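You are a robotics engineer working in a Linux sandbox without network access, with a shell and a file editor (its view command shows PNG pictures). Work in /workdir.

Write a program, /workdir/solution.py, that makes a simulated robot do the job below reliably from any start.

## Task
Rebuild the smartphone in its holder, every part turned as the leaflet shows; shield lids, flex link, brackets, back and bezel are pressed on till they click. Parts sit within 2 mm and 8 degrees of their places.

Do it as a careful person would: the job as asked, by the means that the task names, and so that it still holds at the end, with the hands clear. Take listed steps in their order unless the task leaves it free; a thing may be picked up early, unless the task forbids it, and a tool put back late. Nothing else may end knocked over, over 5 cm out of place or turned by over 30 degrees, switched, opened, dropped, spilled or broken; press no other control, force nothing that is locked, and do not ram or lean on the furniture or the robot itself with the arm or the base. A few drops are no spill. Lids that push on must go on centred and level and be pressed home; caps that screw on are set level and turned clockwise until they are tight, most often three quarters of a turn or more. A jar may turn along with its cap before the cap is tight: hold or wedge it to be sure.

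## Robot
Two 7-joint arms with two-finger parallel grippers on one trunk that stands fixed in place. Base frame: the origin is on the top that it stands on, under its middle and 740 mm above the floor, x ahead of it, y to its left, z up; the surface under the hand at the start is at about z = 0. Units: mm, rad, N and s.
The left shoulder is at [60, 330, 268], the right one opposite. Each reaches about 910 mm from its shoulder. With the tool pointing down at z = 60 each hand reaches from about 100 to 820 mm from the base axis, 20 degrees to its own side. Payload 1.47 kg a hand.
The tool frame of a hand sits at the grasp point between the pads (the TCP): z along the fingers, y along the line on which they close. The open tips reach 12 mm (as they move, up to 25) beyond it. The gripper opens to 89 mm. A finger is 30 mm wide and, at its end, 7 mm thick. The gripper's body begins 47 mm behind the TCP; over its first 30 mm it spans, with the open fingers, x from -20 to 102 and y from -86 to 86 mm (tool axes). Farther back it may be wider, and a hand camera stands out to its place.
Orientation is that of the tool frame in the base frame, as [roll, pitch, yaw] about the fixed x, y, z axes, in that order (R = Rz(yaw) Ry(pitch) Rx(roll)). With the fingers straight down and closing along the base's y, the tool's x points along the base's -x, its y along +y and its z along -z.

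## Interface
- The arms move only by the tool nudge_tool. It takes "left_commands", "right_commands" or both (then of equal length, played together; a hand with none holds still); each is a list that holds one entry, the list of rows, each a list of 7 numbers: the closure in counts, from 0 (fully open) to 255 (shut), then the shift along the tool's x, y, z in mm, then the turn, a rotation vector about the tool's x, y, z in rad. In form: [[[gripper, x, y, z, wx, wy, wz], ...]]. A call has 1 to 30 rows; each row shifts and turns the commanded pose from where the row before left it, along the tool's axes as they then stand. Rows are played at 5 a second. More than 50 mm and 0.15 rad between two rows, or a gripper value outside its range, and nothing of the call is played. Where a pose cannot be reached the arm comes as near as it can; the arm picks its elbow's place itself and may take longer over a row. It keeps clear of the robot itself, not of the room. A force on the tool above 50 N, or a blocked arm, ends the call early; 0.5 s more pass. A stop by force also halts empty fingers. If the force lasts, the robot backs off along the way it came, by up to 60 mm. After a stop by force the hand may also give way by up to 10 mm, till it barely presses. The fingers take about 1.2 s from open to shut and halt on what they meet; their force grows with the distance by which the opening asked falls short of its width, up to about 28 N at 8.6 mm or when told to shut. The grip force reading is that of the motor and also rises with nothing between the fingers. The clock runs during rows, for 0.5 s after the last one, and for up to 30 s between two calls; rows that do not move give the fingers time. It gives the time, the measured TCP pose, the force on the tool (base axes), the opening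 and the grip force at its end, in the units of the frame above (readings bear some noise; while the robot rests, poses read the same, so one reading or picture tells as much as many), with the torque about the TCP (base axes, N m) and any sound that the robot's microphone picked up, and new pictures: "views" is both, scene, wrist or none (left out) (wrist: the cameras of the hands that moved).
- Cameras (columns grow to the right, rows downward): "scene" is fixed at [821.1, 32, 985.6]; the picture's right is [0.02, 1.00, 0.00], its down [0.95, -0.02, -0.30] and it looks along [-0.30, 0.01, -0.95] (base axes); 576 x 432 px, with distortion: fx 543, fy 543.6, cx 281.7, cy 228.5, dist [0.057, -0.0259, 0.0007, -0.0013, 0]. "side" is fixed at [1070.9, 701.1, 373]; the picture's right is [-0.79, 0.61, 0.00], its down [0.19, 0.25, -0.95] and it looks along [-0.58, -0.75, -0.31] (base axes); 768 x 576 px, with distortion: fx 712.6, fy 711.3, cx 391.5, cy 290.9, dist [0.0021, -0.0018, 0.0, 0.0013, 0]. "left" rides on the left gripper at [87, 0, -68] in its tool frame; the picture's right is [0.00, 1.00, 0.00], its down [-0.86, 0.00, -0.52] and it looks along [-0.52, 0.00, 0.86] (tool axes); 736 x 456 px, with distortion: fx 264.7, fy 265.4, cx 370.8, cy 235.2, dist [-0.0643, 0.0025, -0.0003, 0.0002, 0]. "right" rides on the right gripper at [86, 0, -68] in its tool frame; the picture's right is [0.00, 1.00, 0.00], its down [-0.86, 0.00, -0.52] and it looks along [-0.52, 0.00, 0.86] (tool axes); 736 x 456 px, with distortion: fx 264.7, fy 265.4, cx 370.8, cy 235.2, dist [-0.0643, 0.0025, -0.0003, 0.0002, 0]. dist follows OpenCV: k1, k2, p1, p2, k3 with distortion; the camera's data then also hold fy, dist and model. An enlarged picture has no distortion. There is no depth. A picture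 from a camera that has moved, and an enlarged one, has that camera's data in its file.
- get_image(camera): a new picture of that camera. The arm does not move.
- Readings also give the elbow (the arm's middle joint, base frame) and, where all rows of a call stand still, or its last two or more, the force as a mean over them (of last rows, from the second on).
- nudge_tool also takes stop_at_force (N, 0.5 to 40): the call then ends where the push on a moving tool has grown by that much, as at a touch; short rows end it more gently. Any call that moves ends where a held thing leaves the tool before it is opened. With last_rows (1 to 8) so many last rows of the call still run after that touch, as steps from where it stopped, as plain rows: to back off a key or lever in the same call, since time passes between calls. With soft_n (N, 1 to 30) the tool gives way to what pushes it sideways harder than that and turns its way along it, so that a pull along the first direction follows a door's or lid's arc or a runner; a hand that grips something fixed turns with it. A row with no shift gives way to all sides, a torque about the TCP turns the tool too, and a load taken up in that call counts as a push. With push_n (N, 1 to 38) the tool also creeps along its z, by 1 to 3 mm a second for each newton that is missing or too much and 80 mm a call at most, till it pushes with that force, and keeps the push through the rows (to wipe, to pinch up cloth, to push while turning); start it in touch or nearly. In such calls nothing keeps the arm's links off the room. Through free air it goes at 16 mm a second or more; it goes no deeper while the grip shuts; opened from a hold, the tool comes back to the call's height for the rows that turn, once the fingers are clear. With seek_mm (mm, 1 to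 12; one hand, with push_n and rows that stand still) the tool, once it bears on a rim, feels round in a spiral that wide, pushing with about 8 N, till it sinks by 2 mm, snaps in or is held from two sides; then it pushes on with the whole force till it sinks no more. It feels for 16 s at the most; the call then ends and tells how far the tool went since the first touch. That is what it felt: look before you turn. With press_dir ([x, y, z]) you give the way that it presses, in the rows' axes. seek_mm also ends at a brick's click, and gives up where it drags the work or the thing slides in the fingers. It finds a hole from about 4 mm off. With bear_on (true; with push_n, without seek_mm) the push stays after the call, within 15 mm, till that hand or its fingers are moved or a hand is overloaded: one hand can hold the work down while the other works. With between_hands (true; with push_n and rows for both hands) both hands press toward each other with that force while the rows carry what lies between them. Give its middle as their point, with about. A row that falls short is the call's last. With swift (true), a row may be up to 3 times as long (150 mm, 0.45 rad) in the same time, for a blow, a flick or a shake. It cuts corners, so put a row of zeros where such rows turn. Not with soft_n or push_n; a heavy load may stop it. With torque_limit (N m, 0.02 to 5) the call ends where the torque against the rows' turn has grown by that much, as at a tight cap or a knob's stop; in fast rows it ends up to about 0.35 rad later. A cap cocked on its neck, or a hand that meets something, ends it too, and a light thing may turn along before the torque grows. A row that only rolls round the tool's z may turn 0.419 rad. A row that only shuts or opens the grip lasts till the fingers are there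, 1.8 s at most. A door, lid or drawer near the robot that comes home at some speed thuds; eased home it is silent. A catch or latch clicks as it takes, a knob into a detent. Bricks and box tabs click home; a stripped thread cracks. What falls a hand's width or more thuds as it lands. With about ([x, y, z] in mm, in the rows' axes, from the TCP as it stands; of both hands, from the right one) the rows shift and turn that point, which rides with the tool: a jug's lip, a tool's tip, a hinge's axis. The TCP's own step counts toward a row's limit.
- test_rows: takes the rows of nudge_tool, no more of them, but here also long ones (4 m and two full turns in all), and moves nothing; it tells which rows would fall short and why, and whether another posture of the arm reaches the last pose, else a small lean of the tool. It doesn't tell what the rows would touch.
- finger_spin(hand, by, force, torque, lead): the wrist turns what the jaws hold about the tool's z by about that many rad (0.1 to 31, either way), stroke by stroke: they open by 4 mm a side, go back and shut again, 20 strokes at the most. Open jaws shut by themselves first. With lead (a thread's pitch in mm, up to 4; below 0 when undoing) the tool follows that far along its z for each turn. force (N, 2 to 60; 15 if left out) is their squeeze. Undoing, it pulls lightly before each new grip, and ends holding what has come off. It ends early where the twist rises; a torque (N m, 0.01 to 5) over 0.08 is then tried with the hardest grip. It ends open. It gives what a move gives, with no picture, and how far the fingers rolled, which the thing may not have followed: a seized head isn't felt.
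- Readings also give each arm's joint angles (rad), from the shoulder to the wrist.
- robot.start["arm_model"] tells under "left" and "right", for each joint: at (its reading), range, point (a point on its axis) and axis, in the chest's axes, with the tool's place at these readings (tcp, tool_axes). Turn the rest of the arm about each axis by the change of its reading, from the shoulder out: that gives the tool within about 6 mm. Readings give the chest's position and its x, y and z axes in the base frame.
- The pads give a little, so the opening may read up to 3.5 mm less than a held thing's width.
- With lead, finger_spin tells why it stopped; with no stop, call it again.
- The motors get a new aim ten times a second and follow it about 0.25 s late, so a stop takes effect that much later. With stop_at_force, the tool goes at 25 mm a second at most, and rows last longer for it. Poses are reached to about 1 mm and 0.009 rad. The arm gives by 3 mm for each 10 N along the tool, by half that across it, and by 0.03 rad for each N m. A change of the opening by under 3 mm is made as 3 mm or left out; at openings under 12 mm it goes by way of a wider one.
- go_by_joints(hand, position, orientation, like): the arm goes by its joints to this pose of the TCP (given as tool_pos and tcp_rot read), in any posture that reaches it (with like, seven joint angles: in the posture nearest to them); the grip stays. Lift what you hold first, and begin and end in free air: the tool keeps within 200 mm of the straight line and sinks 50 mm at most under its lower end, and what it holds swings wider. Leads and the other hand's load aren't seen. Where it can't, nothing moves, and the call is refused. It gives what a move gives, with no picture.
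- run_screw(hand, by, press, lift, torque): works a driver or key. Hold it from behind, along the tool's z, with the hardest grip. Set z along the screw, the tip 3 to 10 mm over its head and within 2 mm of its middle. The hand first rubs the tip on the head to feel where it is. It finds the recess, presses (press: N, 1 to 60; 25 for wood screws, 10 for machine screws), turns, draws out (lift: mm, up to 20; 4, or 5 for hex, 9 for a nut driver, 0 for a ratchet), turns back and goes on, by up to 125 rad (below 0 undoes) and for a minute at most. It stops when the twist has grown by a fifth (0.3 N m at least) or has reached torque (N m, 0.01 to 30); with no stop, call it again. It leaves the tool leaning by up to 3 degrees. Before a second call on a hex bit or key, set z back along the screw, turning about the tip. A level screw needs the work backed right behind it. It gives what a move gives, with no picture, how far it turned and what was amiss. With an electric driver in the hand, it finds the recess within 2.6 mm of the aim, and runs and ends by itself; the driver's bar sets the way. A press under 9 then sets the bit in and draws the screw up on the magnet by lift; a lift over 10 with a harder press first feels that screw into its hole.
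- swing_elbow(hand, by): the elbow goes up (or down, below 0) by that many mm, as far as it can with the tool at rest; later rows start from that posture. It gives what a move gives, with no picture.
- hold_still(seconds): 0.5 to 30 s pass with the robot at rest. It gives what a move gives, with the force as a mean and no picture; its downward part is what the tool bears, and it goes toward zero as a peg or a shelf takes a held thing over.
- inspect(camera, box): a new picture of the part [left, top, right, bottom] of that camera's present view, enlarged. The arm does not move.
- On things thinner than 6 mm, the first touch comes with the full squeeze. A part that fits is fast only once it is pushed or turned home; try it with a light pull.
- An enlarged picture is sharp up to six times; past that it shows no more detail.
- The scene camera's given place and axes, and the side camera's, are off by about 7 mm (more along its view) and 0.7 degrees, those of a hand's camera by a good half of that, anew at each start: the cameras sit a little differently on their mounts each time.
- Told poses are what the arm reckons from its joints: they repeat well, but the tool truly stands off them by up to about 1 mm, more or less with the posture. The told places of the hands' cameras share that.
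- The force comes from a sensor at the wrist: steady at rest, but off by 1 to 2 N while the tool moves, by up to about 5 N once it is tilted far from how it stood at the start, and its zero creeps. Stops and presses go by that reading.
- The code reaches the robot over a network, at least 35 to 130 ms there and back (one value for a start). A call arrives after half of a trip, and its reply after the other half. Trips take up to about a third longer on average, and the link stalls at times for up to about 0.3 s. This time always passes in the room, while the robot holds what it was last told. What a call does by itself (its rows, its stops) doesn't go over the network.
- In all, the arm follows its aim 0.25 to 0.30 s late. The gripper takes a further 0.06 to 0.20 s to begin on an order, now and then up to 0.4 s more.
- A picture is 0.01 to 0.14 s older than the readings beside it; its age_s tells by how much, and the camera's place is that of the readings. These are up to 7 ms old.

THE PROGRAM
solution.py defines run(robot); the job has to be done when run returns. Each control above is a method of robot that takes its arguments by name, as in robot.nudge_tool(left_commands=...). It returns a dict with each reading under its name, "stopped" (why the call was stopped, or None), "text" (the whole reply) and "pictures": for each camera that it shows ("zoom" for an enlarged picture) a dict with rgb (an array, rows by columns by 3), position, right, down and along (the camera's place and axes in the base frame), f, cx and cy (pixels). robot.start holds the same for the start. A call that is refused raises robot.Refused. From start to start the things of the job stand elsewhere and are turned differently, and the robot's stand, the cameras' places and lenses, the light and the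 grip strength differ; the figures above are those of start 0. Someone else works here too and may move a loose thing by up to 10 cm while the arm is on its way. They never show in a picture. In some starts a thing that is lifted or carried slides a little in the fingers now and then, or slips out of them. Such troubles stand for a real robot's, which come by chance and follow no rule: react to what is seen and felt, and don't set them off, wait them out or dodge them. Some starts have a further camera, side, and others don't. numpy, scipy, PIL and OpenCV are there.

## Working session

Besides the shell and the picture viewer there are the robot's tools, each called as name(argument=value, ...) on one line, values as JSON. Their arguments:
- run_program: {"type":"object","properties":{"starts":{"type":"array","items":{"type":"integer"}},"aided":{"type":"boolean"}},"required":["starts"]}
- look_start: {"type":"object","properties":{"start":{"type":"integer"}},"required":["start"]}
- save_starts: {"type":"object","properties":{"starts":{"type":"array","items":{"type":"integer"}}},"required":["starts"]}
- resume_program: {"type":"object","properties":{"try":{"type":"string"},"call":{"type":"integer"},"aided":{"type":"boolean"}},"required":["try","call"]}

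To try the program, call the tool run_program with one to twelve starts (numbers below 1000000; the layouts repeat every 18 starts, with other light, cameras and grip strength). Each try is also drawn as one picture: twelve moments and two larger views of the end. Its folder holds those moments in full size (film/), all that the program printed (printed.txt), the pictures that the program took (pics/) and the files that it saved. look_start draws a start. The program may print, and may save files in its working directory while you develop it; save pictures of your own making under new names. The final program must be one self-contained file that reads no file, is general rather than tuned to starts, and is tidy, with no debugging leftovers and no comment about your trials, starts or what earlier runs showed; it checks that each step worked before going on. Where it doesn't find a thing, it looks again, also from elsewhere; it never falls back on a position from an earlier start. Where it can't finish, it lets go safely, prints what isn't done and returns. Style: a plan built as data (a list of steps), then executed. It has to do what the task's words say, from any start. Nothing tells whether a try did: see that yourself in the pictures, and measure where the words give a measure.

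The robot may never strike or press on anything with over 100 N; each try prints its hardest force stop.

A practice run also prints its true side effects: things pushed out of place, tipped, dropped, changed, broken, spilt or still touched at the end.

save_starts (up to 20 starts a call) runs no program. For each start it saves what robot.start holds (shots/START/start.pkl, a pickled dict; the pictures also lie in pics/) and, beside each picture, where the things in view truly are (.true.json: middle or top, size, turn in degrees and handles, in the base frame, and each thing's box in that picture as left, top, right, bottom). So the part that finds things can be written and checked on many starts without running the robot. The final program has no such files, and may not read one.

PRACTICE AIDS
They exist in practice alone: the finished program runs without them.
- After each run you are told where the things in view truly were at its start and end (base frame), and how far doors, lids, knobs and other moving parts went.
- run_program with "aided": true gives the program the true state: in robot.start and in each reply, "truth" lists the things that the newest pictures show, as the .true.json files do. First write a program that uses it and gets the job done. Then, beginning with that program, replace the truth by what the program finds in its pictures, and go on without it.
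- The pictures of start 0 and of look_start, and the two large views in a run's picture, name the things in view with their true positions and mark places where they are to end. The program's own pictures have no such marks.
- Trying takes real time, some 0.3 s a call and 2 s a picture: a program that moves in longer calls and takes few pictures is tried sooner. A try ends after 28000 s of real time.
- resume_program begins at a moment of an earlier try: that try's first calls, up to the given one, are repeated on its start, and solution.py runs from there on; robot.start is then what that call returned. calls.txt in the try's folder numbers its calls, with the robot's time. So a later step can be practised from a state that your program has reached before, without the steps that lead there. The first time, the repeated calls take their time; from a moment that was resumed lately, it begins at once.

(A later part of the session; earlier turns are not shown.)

run_program(starts=[66,67,68,69,70,71,72,73,74,75,76,77])

```text
start 66: the program ran to its end; ended at 1710 s after 1252 calls; force stops 0; side effects: none; picture: runs/049_start66/film.png
truly, at the start (base frame, mm): clamped phone frame middle [500.0, 79.0, 18.0], turned 84.0 degrees; main camera middle [501.0, -155.0, 7.0], turned -77.0 degrees; wide camera middle [580.0, -142.0, 7.0], turned -31.0 degrees; front camera middle [456.0, -289.0, 7.0], turned -168.0 degrees; earpiece middle [301.0, 146.0, 7.0], turned 79.0 degrees; ringer module middle [401.0, -78.0, 11.0], turned 27.0 degrees; headphone jack middle [549.0, 440.0, 7.0], turned 6.0 degrees; vibration unit middle [534.0, 258.0, 7.0], turned -170.0 degrees; antenna module middle [317.0, -51.0, 7.0], turned -62.0 degrees; fingerprint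 sensor middle [381.0, -238.0, 7.0], turned -91.0 degrees; green main board middle [480.0, -120.0, 15.0], turned 90.0 degrees; blue charging board middle [496.0, 190.0, 16.0], turned 90.0 degrees; smartphone battery middle [515.0, -220.0, 16.0], turned 90.0 degrees; large shield lid middle [560.0, -80.0, 15.0], turned 90.0 degrees; small shield lid middle [560.0, -140.0, 15.0], turned 90.0 degrees; main flex link middle [430.0, 260.0, 14.0], turned 90.0 degrees
truly, at the end (base frame, mm): clamped phone frame middle [499.0, 81.0, 18.0], turned 83.0 degrees; main camera middle [438.0, 68.0, 31.0], turned -97.0 degrees; wide camera middle [440.0, 84.0, 31.0], turned -97.0 degrees; front camera middle [441.0, 96.0, 31.0], turned -97.0 degrees; earpiece middle [443.0, 108.0, 31.0], turned 83.0 degrees; ringer module middle [553.0, 54.0, 31.0], turned 83.0 degrees; headphone jack middle [558.0, 92.0, 31.0], turned -97.0 degrees; vibration unit middle [536.0, 99.0, 31.0], turned -97.0 degrees; antenna module middle [516.0, 101.0, 31.0], turned 83.0 degrees; fingerprint sensor middle [496.0, 104.0, 31.0], turned -7.0 degrees; green main board middle [465.0, 85.0, 30.0], turned 83.0 degrees; blue charging board middle [556.0, 73.0, 31.0], turned 83.0 degrees; smartphone battery middle [513.0, 73.0, 31.0], turned 82.0 degrees; large shield lid middle [458.0, 73.0, 33.0], turned 82.0 degrees; small shield lid middle [462.0, 99.0, 33.0], turned 83.0 degrees; main flex link middle [513.0, 79.0, 33.0], turned 82.0 degrees
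The phone is rebuilt.
real | 3144 | cpu | 537 | 0 | setbacks

start 67: the program ran to its end; ended at 1828 s after 1312 calls; force stops 0; side effects: none; picture: runs/049_start67/film.png
truly, at the start (base frame, mm): clamped phone frame middle [485.0, 0.0, 18.0], turned 90.0 degrees; main camera middle [669.0, -69.0, 7.0], turned 79.0 degrees; wide camera middle [407.0, -88.0, 7.0], turned -14.0 degrees; front camera middle [546.0, -225.0, 7.0], turned 119.0 degrees; earpiece middle [344.0, -259.0, 7.0], turned -45.0 degrees; ringer module middle [653.0, 4.0, 7.0], turned 118.0 degrees; headphone jack middle [613.0, 102.0, 7.0], turned 128.0 degrees; vibration unit middle [576.0, 298.0, 7.0], turned 25.0 degrees; antenna module middle [329.0, -316.0, 3.0], turned 173.0 degrees; fingerprint sensor middle [603.0, -224.0, 7.0], turned -64.0 degrees; green main board middle [530.0, -170.0, 15.0], turned 90.0 degrees; blue charging board middle [546.0, 140.0, 16.0], turned 90.0 degrees; smartphone battery middle [565.0, -270.0, 16.0], turned 90.0 degrees; large shield lid middle [610.0, -130.0, 15.0], turned 90.0 degrees; small shield lid middle [610.0, -190.0, 15.0], turned 90.0 degrees; main flex link middle [480.0, 210.0, 14.0], turned 90.0 degrees
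truly, at the end (base frame, mm): clamped phone frame middle [481.0, 0.0, 18.0], turned 90.0 degrees; main camera middle [423.0, -20.0, 31.0], turned -90.0 degrees; wide camera middle [423.0, -5.0, 31.0], turned 90.0 degrees; front camera middle [422.0, 8.0, 31.0], turned 90.0 degrees; earpiece middle [422.0, 20.0, 31.0], turned 90.0 degrees; ringer module middle [539.0, -19.0, 31.0], turned -90.0 degrees; headphone jack middle [538.0, 19.0, 31.0], turned 90.0 degrees; vibration unit middle [516.0, 23.0, 31.0], turned -90.0 degrees; antenna module middle [496.0, 23.0, 31.0], turned -90.0 degrees; fingerprint sensor middle [475.0, 23.0, 31.0], turned -180.0 degrees; green main board middle [448.0, 0.0, 30.0], turned 90.0 degrees; blue charging board middle [539.0, 0.0, 31.0], turned 90.0 degrees; smartphone battery middle [496.0, -6.0, 31.0], turned 90.0 degrees; large shield lid middle [443.0, -14.0, 33.0], turned 90.0 degrees; small shield lid middle [442.0, 13.0, 33.0], turned 91.0 degrees; main flex link middle [496.0, 0.0, 33.0], turned 90.0 degrees
The phone is rebuilt.
real | 3056 | cpu | 365 | 5 | setbacks | earpiece:s now the measured one | earpiece: fingers met something | earpiece: fingers met something | ringer:s now the measured one | vibratio: fingers met something

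start 68: the program ran to its end; ended at 1526 s after 1179 calls; force stops 0; side effects: none; picture: runs/049_start68/film.png
truly, at the start (base frame, mm): clamped phone frame middle [485.0, 50.0, 18.0], turned 90.0 degrees; main camera middle [615.0, 153.0, 7.0], turned -120.0 degrees; wide camera middle [366.0, -117.0, 7.0], turned -113.0 degrees; front camera middle [439.0, -290.0, 7.0], turned 159.0 degrees; earpiece middle [355.0, 235.0, 7.0], turned 171.0 degrees; ringer module middle [683.0, 85.0, 3.0], turned -54.0 degrees; headphone jack middle [335.0, 350.0, 5.0], turned -53.0 degrees; vibration unit middle [562.0, 394.0, 7.0], turned -152.0 degrees; antenna module middle [353.0, -178.0, 7.0], turned -13.0 degrees; fingerprint sensor middle [419.0, -242.0, 7.0], turned -170.0 degrees; green main board middle [530.0, -120.0, 15.0], turned 90.0 degrees; blue charging board middle [546.0, 190.0, 16.0], turned 90.0 degrees; smartphone battery middle [565.0, -220.0, 16.0], turned 90.0 degrees; large shield lid middle [610.0, -80.0, 15.0], turned 90.0 degrees; small shield lid middle [610.0, -140.0, 15.0], turned 90.0 degrees; main flex link middle [480.0, 260.0, 14.0], turned 90.0 degrees
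truly, at the end (base frame, mm): clamped phone frame middle [485.0, 52.0, 18.0], turned 89.0 degrees; main camera middle [425.0, 33.0, 31.0], turned -91.0 degrees; wide camera middle [426.0, 49.0, 31.0], turned 179.0 degrees; front camera middle [426.0, 61.0, 31.0], turned -91.0 degrees; earpiece middle [426.0, 73.0, 31.0], turned 89.0 degrees; ringer module middle [541.0, 30.0, 31.0], turned -91.0 degrees; headphone jack middle [542.0, 69.0, 31.0], turned -91.0 degrees; vibration unit middle [520.0, 74.0, 31.0], turned -91.0 degrees; antenna module middle [500.0, 74.0, 31.0], turned -91.0 degrees; fingerprint sensor middle [479.0, 75.0, 31.0], turned -91.0 degrees; green main board middle [451.0, 52.0, 30.0], turned 89.0 degrees; blue charging board middle [542.0, 50.0, 31.0], turned 89.0 degrees; smartphone battery middle [499.0, 45.0, 31.0], turned 89.0 degrees; large shield lid middle [446.0, 40.0, 33.0], turned -91.0 degrees; small shield lid middle [446.0, 67.0, 33.0], turned 89.0 degrees; main flex link middle [499.0, 52.0, 33.0], turned 89.0 degrees
The phone is rebuilt.
real | 2650 | cpu | 248 | 0 | setbacks

start 69: the program ran to its end; ended at 1492 s after 1122 calls; force stops 0; side effects: none; picture: runs/049_start69/film.png
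truly, at the start (base frame, mm): clamped phone frame middle [485.0, 100.0, 18.0], turned 90.0 degrees; main camera middle [421.0, -7.0, 7.0], turned -31.0 degrees; wide camera middle [602.0, 117.0, 7.0], turned 107.0 degrees; front camera middle [437.0, -121.0, 7.0], turned -32.0 degrees; earpiece middle [366.0, 85.0, 7.0], turned -83.0 degrees; ringer module middle [508.0, 292.0, 7.0], turned -98.0 degrees; headphone jack middle [660.0, 85.0, 7.0], turned -122.0 degrees; vibration unit middle [496.0, 356.0, 7.0], turned 75.0 degrees; antenna module middle [354.0, -80.0, 7.0], turned 27.0 degrees; fingerprint sensor middle [584.0, -120.0, 7.0], turned -121.0 degrees; green main board middle [530.0, -70.0, 15.0], turned 90.0 degrees; blue charging board middle [546.0, 240.0, 16.0], turned 90.0 degrees; smartphone battery middle [565.0, -170.0, 16.0], turned 90.0 degrees; large shield lid middle [610.0, -30.0, 15.0], turned 90.0 degrees; small shield lid middle [610.0, -90.0, 15.0], turned 90.0 degrees; main flex link middle [480.0, 310.0, 14.0], turned 90.0 degrees
truly, at the end (base frame, mm): clamped phone frame middle [485.0, 100.0, 18.0], turned 90.0 degrees; main camera middle [426.0, 80.0, 31.0], turned 0.0 degrees; wide camera middle [426.0, 96.0, 31.0], turned 0.0 degrees; front camera middle [426.0, 108.0, 31.0], turned -90.0 degrees; earpiece middle [426.0, 121.0, 31.0], turned 90.0 degrees; ringer module middle [542.0, 80.0, 31.0], turned -90.0 degrees; headphone jack middle [542.0, 119.0, 31.0], turned 90.0 degrees; vibration unit middle [520.0, 123.0, 31.0], turned 90.0 degrees; antenna module middle [500.0, 123.0, 31.0], turned 90.0 degrees; fingerprint sensor middle [479.0, 123.0, 31.0], turned -90.0 degrees; green main board middle [451.0, 100.0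, 30.0], turned 90.0 degrees; blue charging board middle [542.0, 100.0, 31.0], turned 90.0 degrees; smartphone battery middle [500.0, 94.0, 31.0], turned 90.0 degrees; large shield lid middle [446.0, 87.0, 33.0], turned 90.0 degrees; small shield lid middle [446.0, 114.0, 33.0], turned 90.0 degrees; main flex link middle [499.0, 100.0, 33.0], turned 91.0 degrees
The phone is rebuilt.
real | 2624 | cpu | 210 | 0 | setbacks

start 70: the program ran to its end; ended at 1530 s after 1181 calls; force stops 0; side effects: none; picture: runs/049_start70/film.png
truly, at the start (base frame, mm): clamped phone frame middle [485.0, 150.0, 18.0], turned 90.0 degrees; main camera middle [359.0, 50.0, 7.0], turned 89.0 degrees; wide camera middle [644.0, 86.0, 7.0], turned 101.0 degrees; front camera middle [488.0, -149.0, 7.0], turned 76.0 degrees; earpiece middle [630.0, -32.0, 7.0], turned -165.0 degrees; ringer module middle [603.0, 236.0, 7.0], turned 125.0 degrees; headphone jack middle [664.0, 314.0, 7.0], turned 16.0 degrees; vibration unit middle [439.0, 369.0, 9.0], turned 108.0 degrees; antenna module middle [373.0, 15.0, 7.0], turned 142.0 degrees; fingerprint sensor middle [383.0, -128.0, 7.0], turned 106.0 degrees; green main board middle [530.0, -20.0, 15.0], turned 90.0 degrees; blue charging board middle [546.0, 290.0, 16.0], turned 90.0 degrees; smartphone battery middle [565.0, -120.0, 16.0], turned 90.0 degrees; large shield lid middle [610.0, 20.0, 15.0], turned 90.0 degrees; small shield lid middle [610.0, -40.0, 15.0], turned 90.0 degrees; main flex link middle [480.0, 360.0, 14.0], turned 90.0 degrees
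truly, at the end (base frame, mm): clamped phone frame middle [484.0, 150.0, 18.0], turned 90.0 degrees; main camera middle [425.0, 130.0, 31.0], turned 0.0 degrees; wide camera middle [425.0, 145.0, 31.0], turned -90.0 degrees; front camera middle [426.0, 158.0, 31.0], turned 90.0 degrees; earpiece middle [426.0, 171.0, 31.0], turned -90.0 degrees; ringer module middle [541.0, 129.0, 31.0], turned -90.0 degrees; headphone jack middle [541.0, 169.0, 31.0], turned -90.0 degrees; vibration unit middle [519.0, 173.0, 31.0], turned 90.0 degrees; antenna module middle [499.0, 173.0, 31.0], turned 91.0 degrees; fingerprint sensor middle [478.0, 173.0, 31.0], turned 90.0 degrees; green main board middle [450.0, 150.0, 30.0], turned 90.0 degrees; blue charging board middle [542.0, 150.0, 31.0], turned 90.0 degrees; smartphone battery middle [499.0, 144.0, 31.0], turned 90.0 degrees; large shield lid middle [445.0, 137.0, 33.0], turned -91.0 degrees; small shield lid middle [445.0, 164.0, 33.0], turned 90.0 degrees; main flex link middle [499.0, 150.0, 33.0], turned 90.0 degrees
The phone is rebuilt.
real | 2676 | cpu | 295 | 1 | setbacks | headphon:it is no longer there

start 71: the program ran to its end; ended at 3158 s after 1731 calls; force stops 0; side effects: none; picture: runs/049_start71/film.png
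truly, at the start (base frame, mm): clamped phone frame middle [522.0, 80.0, 18.0], turned -96.0 degrees; main camera middle [350.0, 195.0, 7.0], turned 180.0 degrees; wide camera middle [350.0, 100.0, 7.0], turned -178.0 degrees; front camera middle [504.0, -183.0, 7.0], turned -104.0 degrees; earpiece middle [648.0, 146.0, 7.0], turned -19.0 degrees; ringer module middle [657.0, 494.0, 7.0], turned 139.0 degrees; headphone jack middle [512.0, 248.0, 7.0], turned 12.0 degrees; vibration unit middle [375.0, 308.0, 7.0], turned -70.0 degrees; antenna module middle [472.0, 179.0, 7.0], turned 104.0 degrees; fingerprint sensor middle [405.0, -197.0, 7.0], turned -36.0 degrees; green main board middle [530.0, -70.0, 15.0], turned 90.0 degrees; blue charging board middle [546.0, 240.0, 16.0], turned 90.0 degrees; smartphone battery middle [565.0, -170.0, 16.0], turned 90.0 degrees; large shield lid middle [610.0, -30.0, 15.0], turned 90.0 degrees; small shield lid middle [610.0, -90.0, 15.0], turned 90.0 degrees; main flex link middle [480.0, 310.0, 14.0], turned 90.0 degrees
truly, at the end (base frame, mm): clamped phone frame middle [522.0, 80.0, 18.0], turned -96.0 degrees; main camera middle [583.0, 94.0, 31.0], turned -96.0 degrees; wide camera middle [581.0, 78.0, 31.0], turned -95.0 degrees; front camera middle [580.0, 66.0, 31.0], turned -96.0 degrees; earpiece middle [578.0, 53.0, 31.0], turned 84.0 degrees; ringer module middle [468.0, 106.0, 31.0], turned 84.0 degrees; headphone jack middle [463.0, 67.0, 31.0], turned 84.0 degrees; vibration unit middle [485.0, 61.0, 31.0], turned -96.0 degrees; antenna module middle [506.0, 58.0, 31.0], turned 84.0 degrees; fingerprint sensor middle [526.0, 56.0, 31.0], turned -5.0 degrees; green main board middle [556.0, 76.0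, 30.0], turned -96.0 degrees; blue charging board middle [465.0, 86.0, 31.0], turned -96.0 degrees; smartphone battery middle [508.0, 87.0, 31.0], turned -96.0 degrees; large shield lid middle [562.0, 89.0, 33.0], turned 84.0 degrees; small shield lid middle [559.0, 62.0, 33.0], turned 84.0 degrees; main flex link middle [425.0, -313.0, 5.0], turned -133.0 degrees
Could not fit the flex link: the right arm was stopped: stopped (right hand): the held thing left the tool; the commanded pose is now the measured one.
Not done: fit the flex link; check the parts in the frame; fit the black bracket; fit the silver bracket; fit the back; fit the bezel
real | 4654 | cpu | 1209 | 19 | setbacks | charging:s now the measured one | main boa:the fingers lost it | flex lin:the fingers lost it | flex lin: fingers met something | flex lin: fingers met something | flex lin: fingers met something

start 72: the program ran to its end; ended at 1594 s after 1200 calls; force stops 0; side effects: none; picture: runs/049_start72/film.png
truly, at the start (base frame, mm): clamped phone frame middle [576.0, 9.0, 18.0], turned 94.0 degrees; main camera middle [452.0, 124.0, 7.0], turned -127.0 degrees; wide camera middle [397.0, 40.0, 7.0], turned 41.0 degrees; front camera middle [495.0, -181.0, 7.0], turned -97.0 degrees; earpiece middle [403.0, 88.0, 7.0], turned 114.0 degrees; ringer module middle [663.0, 93.0, 7.0], turned -157.0 degrees; headphone jack middle [626.0, 398.0, 7.0], turned -155.0 degrees; vibration unit middle [598.0, 278.0, 7.0], turned 146.0 degrees; antenna module middle [422.0, -35.0, 7.0], turned -162.0 degrees; fingerprint sensor middle [584.0, -274.0, 7.0], turned -153.0 degrees; green main board middle [530.0, -120.0, 15.0], turned 90.0 degrees; blue charging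 board middle [546.0, 190.0, 16.0], turned 90.0 degrees; smartphone battery middle [565.0, -220.0, 16.0], turned 90.0 degrees; large shield lid middle [610.0, -80.0, 15.0], turned 90.0 degrees; small shield lid middle [610.0, -140.0, 15.0], turned 90.0 degrees; main flex link middle [480.0, 260.0, 14.0], turned 90.0 degrees
truly, at the end (base frame, mm): clamped phone frame middle [576.0, 9.0, 18.0], turned 94.0 degrees; main camera middle [519.0, -15.0, 31.0], turned -87.0 degrees; wide camera middle [517.0, 1.0, 31.0], turned 4.0 degrees; front camera middle [517.0, 13.0, 31.0], turned 94.0 degrees; earpiece middle [516.0, 26.0, 31.0], turned 93.0 degrees; ringer module middle [634.0, -8.0, 31.0], turned 94.0 degrees; headphone jack middle [632.0, 31.0, 31.0], turned -86.0 degrees; vibration unit middle [610.0, 34.0, 31.0], turned 94.0 degrees; antenna module middle [589.0, 33.0, 31.0], turned -87.0 degrees; fingerprint sensor middle [569.0, 31.0, 31.0], turned -86.0 degrees; green main board middle [542.0, 7.0, 30.0], turned 94.0 degrees; blue charging board middle [634.0, 12.0, 31.0], turned 94.0 degrees; smartphone battery middle [592.0, 4.0, 31.0], turned 94.0 degrees; large shield lid middle [538.0, -7.0, 33.0], turned 94.0 degrees; small shield lid middle [536.0, 20.0, 33.0], turned 94.0 degrees; main flex link middle [591.0, 10.0, 33.0], turned 94.0 degrees
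The phone is rebuilt.
real | 2714 | cpu | 284 | 2 | setbacks | headphon:s now the measured one | fingerpr:s now the measured one

start 73: the program ran to its end; ended at 1554 s after 1256 calls; force stops 0; side effects: none; picture: runs/049_start73/film.png
truly, at the start (base frame, mm): clamped phone frame middle [485.0, 0.0, 18.0], turned 90.0 degrees; main camera middle [628.0, -169.0, 7.0], turned -64.0 degrees; wide camera middle [644.0, 85.0, 7.0], turned 28.0 degrees; front camera middle [615.0, -264.0, 7.0], turned -157.0 degrees; earpiece middle [443.0, -205.0, 9.0], turned -171.0 degrees; ringer module middle [633.0, 8.0, 7.0], turned 166.0 degrees; headphone jack middle [659.0, -50.0, 7.0], turned 116.0 degrees; vibration unit middle [582.0, 211.0, 7.0], turned -32.0 degrees; antenna module middle [679.0, -222.0, 4.0], turned -34.0 degrees; fingerprint sensor middle [622.0, -346.0, 7.0], turned 163.0 degrees; green main board middle [530.0, -170.0, 15.0], turned 90.0 degrees; blue charging board middle [546.0, 140.0, 16.0], turned 90.0 degrees; smartphone battery middle [565.0, -270.0, 16.0], turned 90.0 degrees; large shield lid middle [610.0, -130.0, 15.0], turned 90.0 degrees; small shield lid middle [610.0, -190.0, 15.0], turned 90.0 degrees; main flex link middle [480.0, 210.0, 14.0], turned 90.0 degrees
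truly, at the end (base frame, mm): clamped phone frame middle [485.0, 0.0, 18.0], turned 90.0 degrees; main camera middle [426.0, -20.0, 31.0], turned -180.0 degrees; wide camera middle [426.0, -5.0, 31.0], turned 90.0 degrees; front camera middle [426.0, 8.0, 31.0], turned 90.0 degrees; earpiece middle [426.0, 20.0, 31.0], turned -90.0 degrees; ringer module middle [542.0, -20.0, 31.0], turned -90.0 degrees; headphone jack middle [542.0, 19.0, 31.0], turned 91.0 degrees; vibration unit middle [520.0, 23.0, 31.0], turned 90.0 degrees; antenna module middle [500.0, 22.0, 31.0], turned -90.0 degrees; fingerprint sensor middle [479.0, 22.0, 31.0], turned -90.0 degrees; green main board middle [451.0, -1.0, 30.0], turned 90.0 degrees; blue charging board middle [542.0, -1.0, 31.0], turned 90.0 degrees; smartphone battery middle [500.0, -6.0, 31.0], turned 90.0 degrees; large shield lid middle [446.0, -14.0, 33.0], turned 90.0 degrees; small shield lid middle [446.0, 13.0, 33.0], turned 90.0 degrees; main flex link middle [500.0, 0.0, 33.0], turned 90.0 degrees
The phone is rebuilt.
real | 2712 | cpu | 239 | 1 | setbacks | back:s now the measured one

start 74: the program ran to its end; ended at 1505 s after 1202 calls; force stops 0; side effects: none; picture: runs/049_start74/film.png
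truly, at the start (base frame, mm): clamped phone frame middle [534.0, 82.0, 18.0], turned -74.0 degrees; main camera middle [352.0, 64.0, 7.0], turned 83.0 degrees; wide camera middle [356.0, 117.0, 7.0], turned 11.0 degrees; front camera middle [502.0, -184.0, 7.0], turned -60.0 degrees; earpiece middle [370.0, 18.0, 7.0], turned 24.0 degrees; ringer module middle [438.0, 197.0, 7.0], turned -34.0 degrees; headphone jack middle [582.0, 212.0, 7.0], turned 146.0 degrees; vibration unit middle [637.0, 406.0, 7.0], turned 72.0 degrees; antenna module middle [619.0, -45.0, 7.0], turned -45.0 degrees; fingerprint sensor middle [384.0, -252.0, 7.0], turned -178.0 degrees; green main board middle [530.0, -70.0, 15.0], turned 90.0 degrees; blue charging board middle [546.0, 240.0, 16.0], turned 90.0 degrees; smartphone battery middle [565.0, -170.0, 16.0], turned 90.0 degrees; large shield lid middle [610.0, -30.0, 15.0], turned 90.0 degrees; small shield lid middle [610.0, -90.0, 15.0], turned 90.0 degrees; main flex link middle [480.0, 310.0, 14.0], turned 90.0 degrees
truly, at the end (base frame, mm): clamped phone frame middle [534.0, 82.0, 18.0], turned -74.0 degrees; main camera middle [585.0, 117.0, 31.0], turned -164.0 degrees; wide camera middle [590.0, 102.0, 31.0], turned 107.0 degrees; front camera middle [593.0, 90.0, 31.0], turned 105.0 degrees; earpiece middle [597.0, 78.0, 31.0], turned 106.0 degrees; ringer module middle [474.0, 85.0, 31.0], turned -74.0 degrees; headphone jack middle [485.0, 48.0, 31.0], turned 107.0 degrees; vibration unit middle [507.0, 50.0, 31.0], turned 106.0 degrees; antenna module middle [527.0, 56.0, 31.0], turned 106.0 degrees; fingerprint sensor middle [547.0, 62.0, 31.0], turned -74.0 degrees; green main board middle [567.0, 91.0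, 30.0], turned -74.0 degrees; blue charging board middle [479.0, 66.0, 31.0], turned -74.0 degrees; smartphone battery middle [518.0, 83.0, 31.0], turned -74.0 degrees; large shield lid middle [568.0, 105.0, 33.0], turned 107.0 degrees; small shield lid middle [575.0, 79.0, 33.0], turned 106.0 degrees; main flex link middle [520.0, 78.0, 33.0], turned 106.0 degrees
The phone is rebuilt.
real | 2607 | cpu | 230 | 2 | setbacks | antenna:the fingers lost it | main boa:the fingers lost it

start 75: the program ran to its end; ended at 1477 s after 1149 calls; force stops 0; side effects: none; picture: runs/049_start75/film.png
truly, at the start (base frame, mm): clamped phone frame middle [475.0, 33.0, 18.0], turned -84.0 degrees; main camera middle [325.0, -99.0, 7.0], turned -163.0 degrees; wide camera middle [590.0, -181.0, 7.0], turned 41.0 degrees; front camera middle [373.0, -304.0, 7.0], turned -81.0 degrees; earpiece middle [553.0, -153.0, 7.0], turned 109.0 degrees; ringer module middle [307.0, -45.0, 7.0], turned 154.0 degrees; headphone jack middle [605.0, -90.0, 7.0], turned -129.0 degrees; vibration unit middle [569.0, 223.0, 7.0], turned 163.0 degrees; antenna module middle [630.0, -243.0, 5.0], turned 103.0 degrees; fingerprint sensor middle [380.0, -224.0, 7.0], turned -102.0 degrees; green main board middle [483.0, -157.0, 15.0], turned 90.0 degrees; blue charging board middle [497.0, 153.0, 16.0], turned 90.0 degrees; smartphone battery middle [519.0, -257.0, 16.0], turned 90.0 degrees; large shield lid middle [563.0, -117.0, 15.0], turned 90.0 degrees; small shield lid middle [563.0, -177.0, 15.0], turned 90.0 degrees; main flex link middle [432.0, 223.0, 14.0], turned 90.0 degrees
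truly, at the end (base frame, mm): clamped phone frame middle [475.0, 33.0, 18.0], turned -84.0 degrees; main camera middle [532.0, 59.0, 31.0], turned -84.0 degrees; wide camera middle [533.0, 43.0, 31.0], turned -174.0 degrees; front camera middle [534.0, 31.0, 31.0], turned -83.0 degrees; earpiece middle [535.0, 18.0, 31.0], turned 97.0 degrees; ringer module middle [416.0, 47.0, 31.0], turned -85.0 degrees; headphone jack middle [420.0, 8.0, 31.0], turned -84.0 degrees; vibration unit middle [442.0, 6.0, 31.0], turned 96.0 degrees; antenna module middle [463.0, 8.0, 31.0], turned 95.0 degrees; fingerprint sensor middle [483.0, 11.0, 31.0], turned 5.0 degrees; green main board middle [508.0, 36.0, 30.0], turned -84.0 degrees; blue charging board middle [418.0, 27.0, 31.0], turned -84.0 degrees; smartphone battery middle [459.0, 37.0, 31.0], turned -85.0 degrees; large shield lid middle [512.0, 49.0, 33.0], turned 96.0 degrees; small shield lid middle [515.0, 23.0, 33.0], turned 95.0 degrees; main flex link middle [460.0, 31.0, 33.0], turned 95.0 degrees
The phone is rebuilt.
real | 2561 | cpu | 250 | 2 | setbacks | antenna:it is no longer there | battery:s now the measured one

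start 76: the program ran to its end; ended at 1859 s after 1327 calls; force stops 0; side effects: none; picture: runs/049_start76/film.png
truly, at the start (base frame, mm): clamped phone frame middle [485.0, 100.0, 18.0], turned 90.0 degrees; main camera middle [487.0, -104.0, 7.0], turned -167.0 degrees; wide camera middle [374.0, 10.0, 7.0], turned 92.0 degrees; front camera middle [381.0, -205.0, 7.0], turned -3.0 degrees; earpiece middle [436.0, -99.0, 7.0], turned -120.0 degrees; ringer module middle [604.0, 50.0, 7.0], turned -77.0 degrees; headphone jack middle [572.0, 521.0, 7.0], turned -146.0 degrees; vibration unit middle [577.0, 344.0, 7.0], turned -30.0 degrees; antenna module middle [620.0, -100.0, 7.0], turned 158.0 degrees; fingerprint sensor middle [436.0, -203.0, 7.0], turned 90.0 degrees; green main board middle [530.0, -70.0, 15.0], turned 90.0 degrees; blue charging board middle [546.0, 240.0, 16.0], turned 90.0 degrees; smartphone battery middle [565.0, -170.0, 16.0], turned 90.0 degrees; large shield lid middle [610.0, -30.0, 15.0], turned 90.0 degrees; small shield lid middle [610.0, -90.0, 15.0], turned 90.0 degrees; main flex link middle [480.0, 310.0, 14.0], turned 90.0 degrees
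truly, at the end (base frame, mm): clamped phone frame middle [485.0, 100.0, 18.0], turned 90.0 degrees; main camera middle [426.0, 80.0, 31.0], turned 0.0 degrees; wide camera middle [427.0, 96.0, 31.0], turned 179.0 degrees; front camera middle [426.0, 108.0, 31.0], turned 90.0 degrees; earpiece middle [426.0, 120.0, 31.0], turned -90.0 degrees; ringer module middle [542.0, 80.0, 31.0], turned -90.0 degrees; headphone jack middle [543.0, 119.0, 31.0], turned 90.0 degrees; vibration unit middle [520.0, 123.0, 31.0], turned -89.0 degrees; antenna module middle [500.0, 123.0, 31.0], turned -90.0 degrees; fingerprint sensor middle [480.0, 123.0, 31.0], turned 179.0 degrees; green main board middle [451.0, 100.0, 30.0], turned 90.0 degrees; blue charging board middle [543.0, 100.0, 31.0], turned 89.0 degrees; smartphone battery middle [500.0, 94.0, 31.0], turned 90.0 degrees; large shield lid middle [446.0, 87.0, 33.0], turned -90.0 degrees; small shield lid middle [446.0, 114.0, 33.0], turned 90.0 degrees; main flex link middle [500.0, 100.0, 33.0], turned 90.0 degrees
The phone is rebuilt.
real | 2984 | cpu | 390 | 2 | setbacks | front ca:it is no longer there | large sh:the fingers lost it

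start 77: the program ran to its end; ended at 1611 s after 1192 calls; force stops 0; side effects: none; picture: runs/049_start77/film.png
truly, at the start (base frame, mm): clamped phone frame middle [533.0, 82.0, 18.0], turned -96.0 degrees; main camera middle [349.0, 126.0, 7.0], turned 3.0 degrees; wide camera middle [688.0, 15.0, 3.0], turned 85.0 degrees; front camera middle [592.0, -220.0, 7.0], turned -4.0 degrees; earpiece middle [371.0, 240.0, 7.0], turned -140.0 degrees; ringer module middle [366.0, 282.0, 7.0], turned 156.0 degrees; headphone jack middle [580.0, 469.0, 7.0], turned -141.0 degrees; vibration unit middle [634.0, 395.0, 7.0], turned -80.0 degrees; antenna module middle [532.0, -108.0, 7.0], turned -66.0 degrees; fingerprint sensor middle [633.0, -152.0, 7.0], turned 115.0 degrees; green main board middle [530.0, -70.0, 15.0], turned 90.0 degrees; blue charging board middle [546.0, 240.0, 16.0], turned 90.0 degrees; smartphone battery middle [565.0, -170.0, 16.0], turned 90.0 degrees; large shield lid middle [610.0, -30.0, 15.0], turned 90.0 degrees; small shield lid middle [610.0, -90.0, 15.0], turned 90.0 degrees; main flex link middle [480.0, 310.0, 14.0], turned 90.0 degrees
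truly, at the end (base frame, mm): clamped phone frame middle [533.0, 82.0, 18.0], turned -96.0 degrees; main camera middle [594.0, 96.0, 31.0], turned 84.0 degrees; wide camera middle [593.0, 80.0, 31.0], turned -96.0 degrees; front camera middle [591.0, 68.0, 31.0], turned 84.0 degrees; earpiece middle [590.0, 55.0, 31.0], turned 84.0 degrees; ringer module middle [479.0, 107.0, 31.0], turned -97.0 degrees; headphone jack middle [475.0, 69.0, 31.0], turned 84.0 degrees; vibration unit middle [496.0, 63.0, 31.0], turned -96.0 degrees; antenna module middle [517.0, 60.0, 31.0], turned -96.0 degrees; fingerprint sensor middle [537.0, 58.0, 31.0], turned 174.0 degrees; green main board middle [567.0, 78.0, 30.0], turned -96.0 degrees; blue charging board middle [476.0, 88.0, 31.0], turned -95.0 degrees; smartphone battery middle [519.0, 89.0, 31.0], turned -96.0 degrees; large shield lid middle [573.0, 90.0, 33.0], turned 84.0 degrees; small shield lid middle [570.0, 64.0, 33.0], turned 84.0 degrees; main flex link middle [519.0, 83.0, 33.0], turned 84.0 degrees
The phone is rebuilt.
real | 2746 | cpu | 246 | 0 | setbacks
```

```bash
cd /workdir; cp -r src old/src_0700; sh ep.sh '049_*' | cut -c1-260; grep -c leant runs/049_*/log.txt | grep -v ':0'
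```

```text
049_start66 19 parts
    ringer @224 rough |
049_start67 19 parts
    earpiece @32  the right arm was stopped: stopped (rig | rough MET | rough MET | drag | rough |
    ringer @286  the left arm was stopped: stopped (left |
    vibration unit @339 MET |
    antenna @373 rough |
049_start68 19 parts
    headphone jack @207 rough |
    ringer @243 rough |
049_start69 19 parts
    back @682 sag
049_start70 19 parts
    headphone jack @228 GONE |
    vibration unit @307 rough |
049_start71 15 parts
    charging board @224  the left arm was stopped: stopped (left | push
    main board @440 LOST |
    flex link @593 LOST | rough MET | rough MET | shove MET | LEANT LEANT LEANT LEANT LEANT LEANT LEANT shove MET | rough MET | shove | shove MET | rough MET | shove MET | shove | rough MET
049_start72 19 parts
    headphone jack @203  the left arm was stopped: stopped in ro |
    ringer @224 rough | sag
    vibration unit @275 rough |
    fingerprint sensor @336  the right arm was stopped: stopped (rig |
049_start73 19 parts
    earpiece @32 rough |
    antenna @357 rough |
    black bracket @707 sag
    back @808 sag  the left arm was stopped: stopped (left |
049_start74 19 parts
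    antenna @316 rough LOST | rough |
    main board @389 LOST |
049_start75 19 parts
    antenna @303 rough GONE | rough |
    battery @437  the right arm was stopped: stopped (rig |
    back @696 sag sag
049_start76 20 parts
    front camera @61 GONE |
    antenna @347 rough |
    large shield lid @554 LOST | tip | tip swept | tip |
049_start77 19 parts
    wide camera @131 tip swept |
    antenna @338 rough |
runs/049_start71/log.txt:7
```

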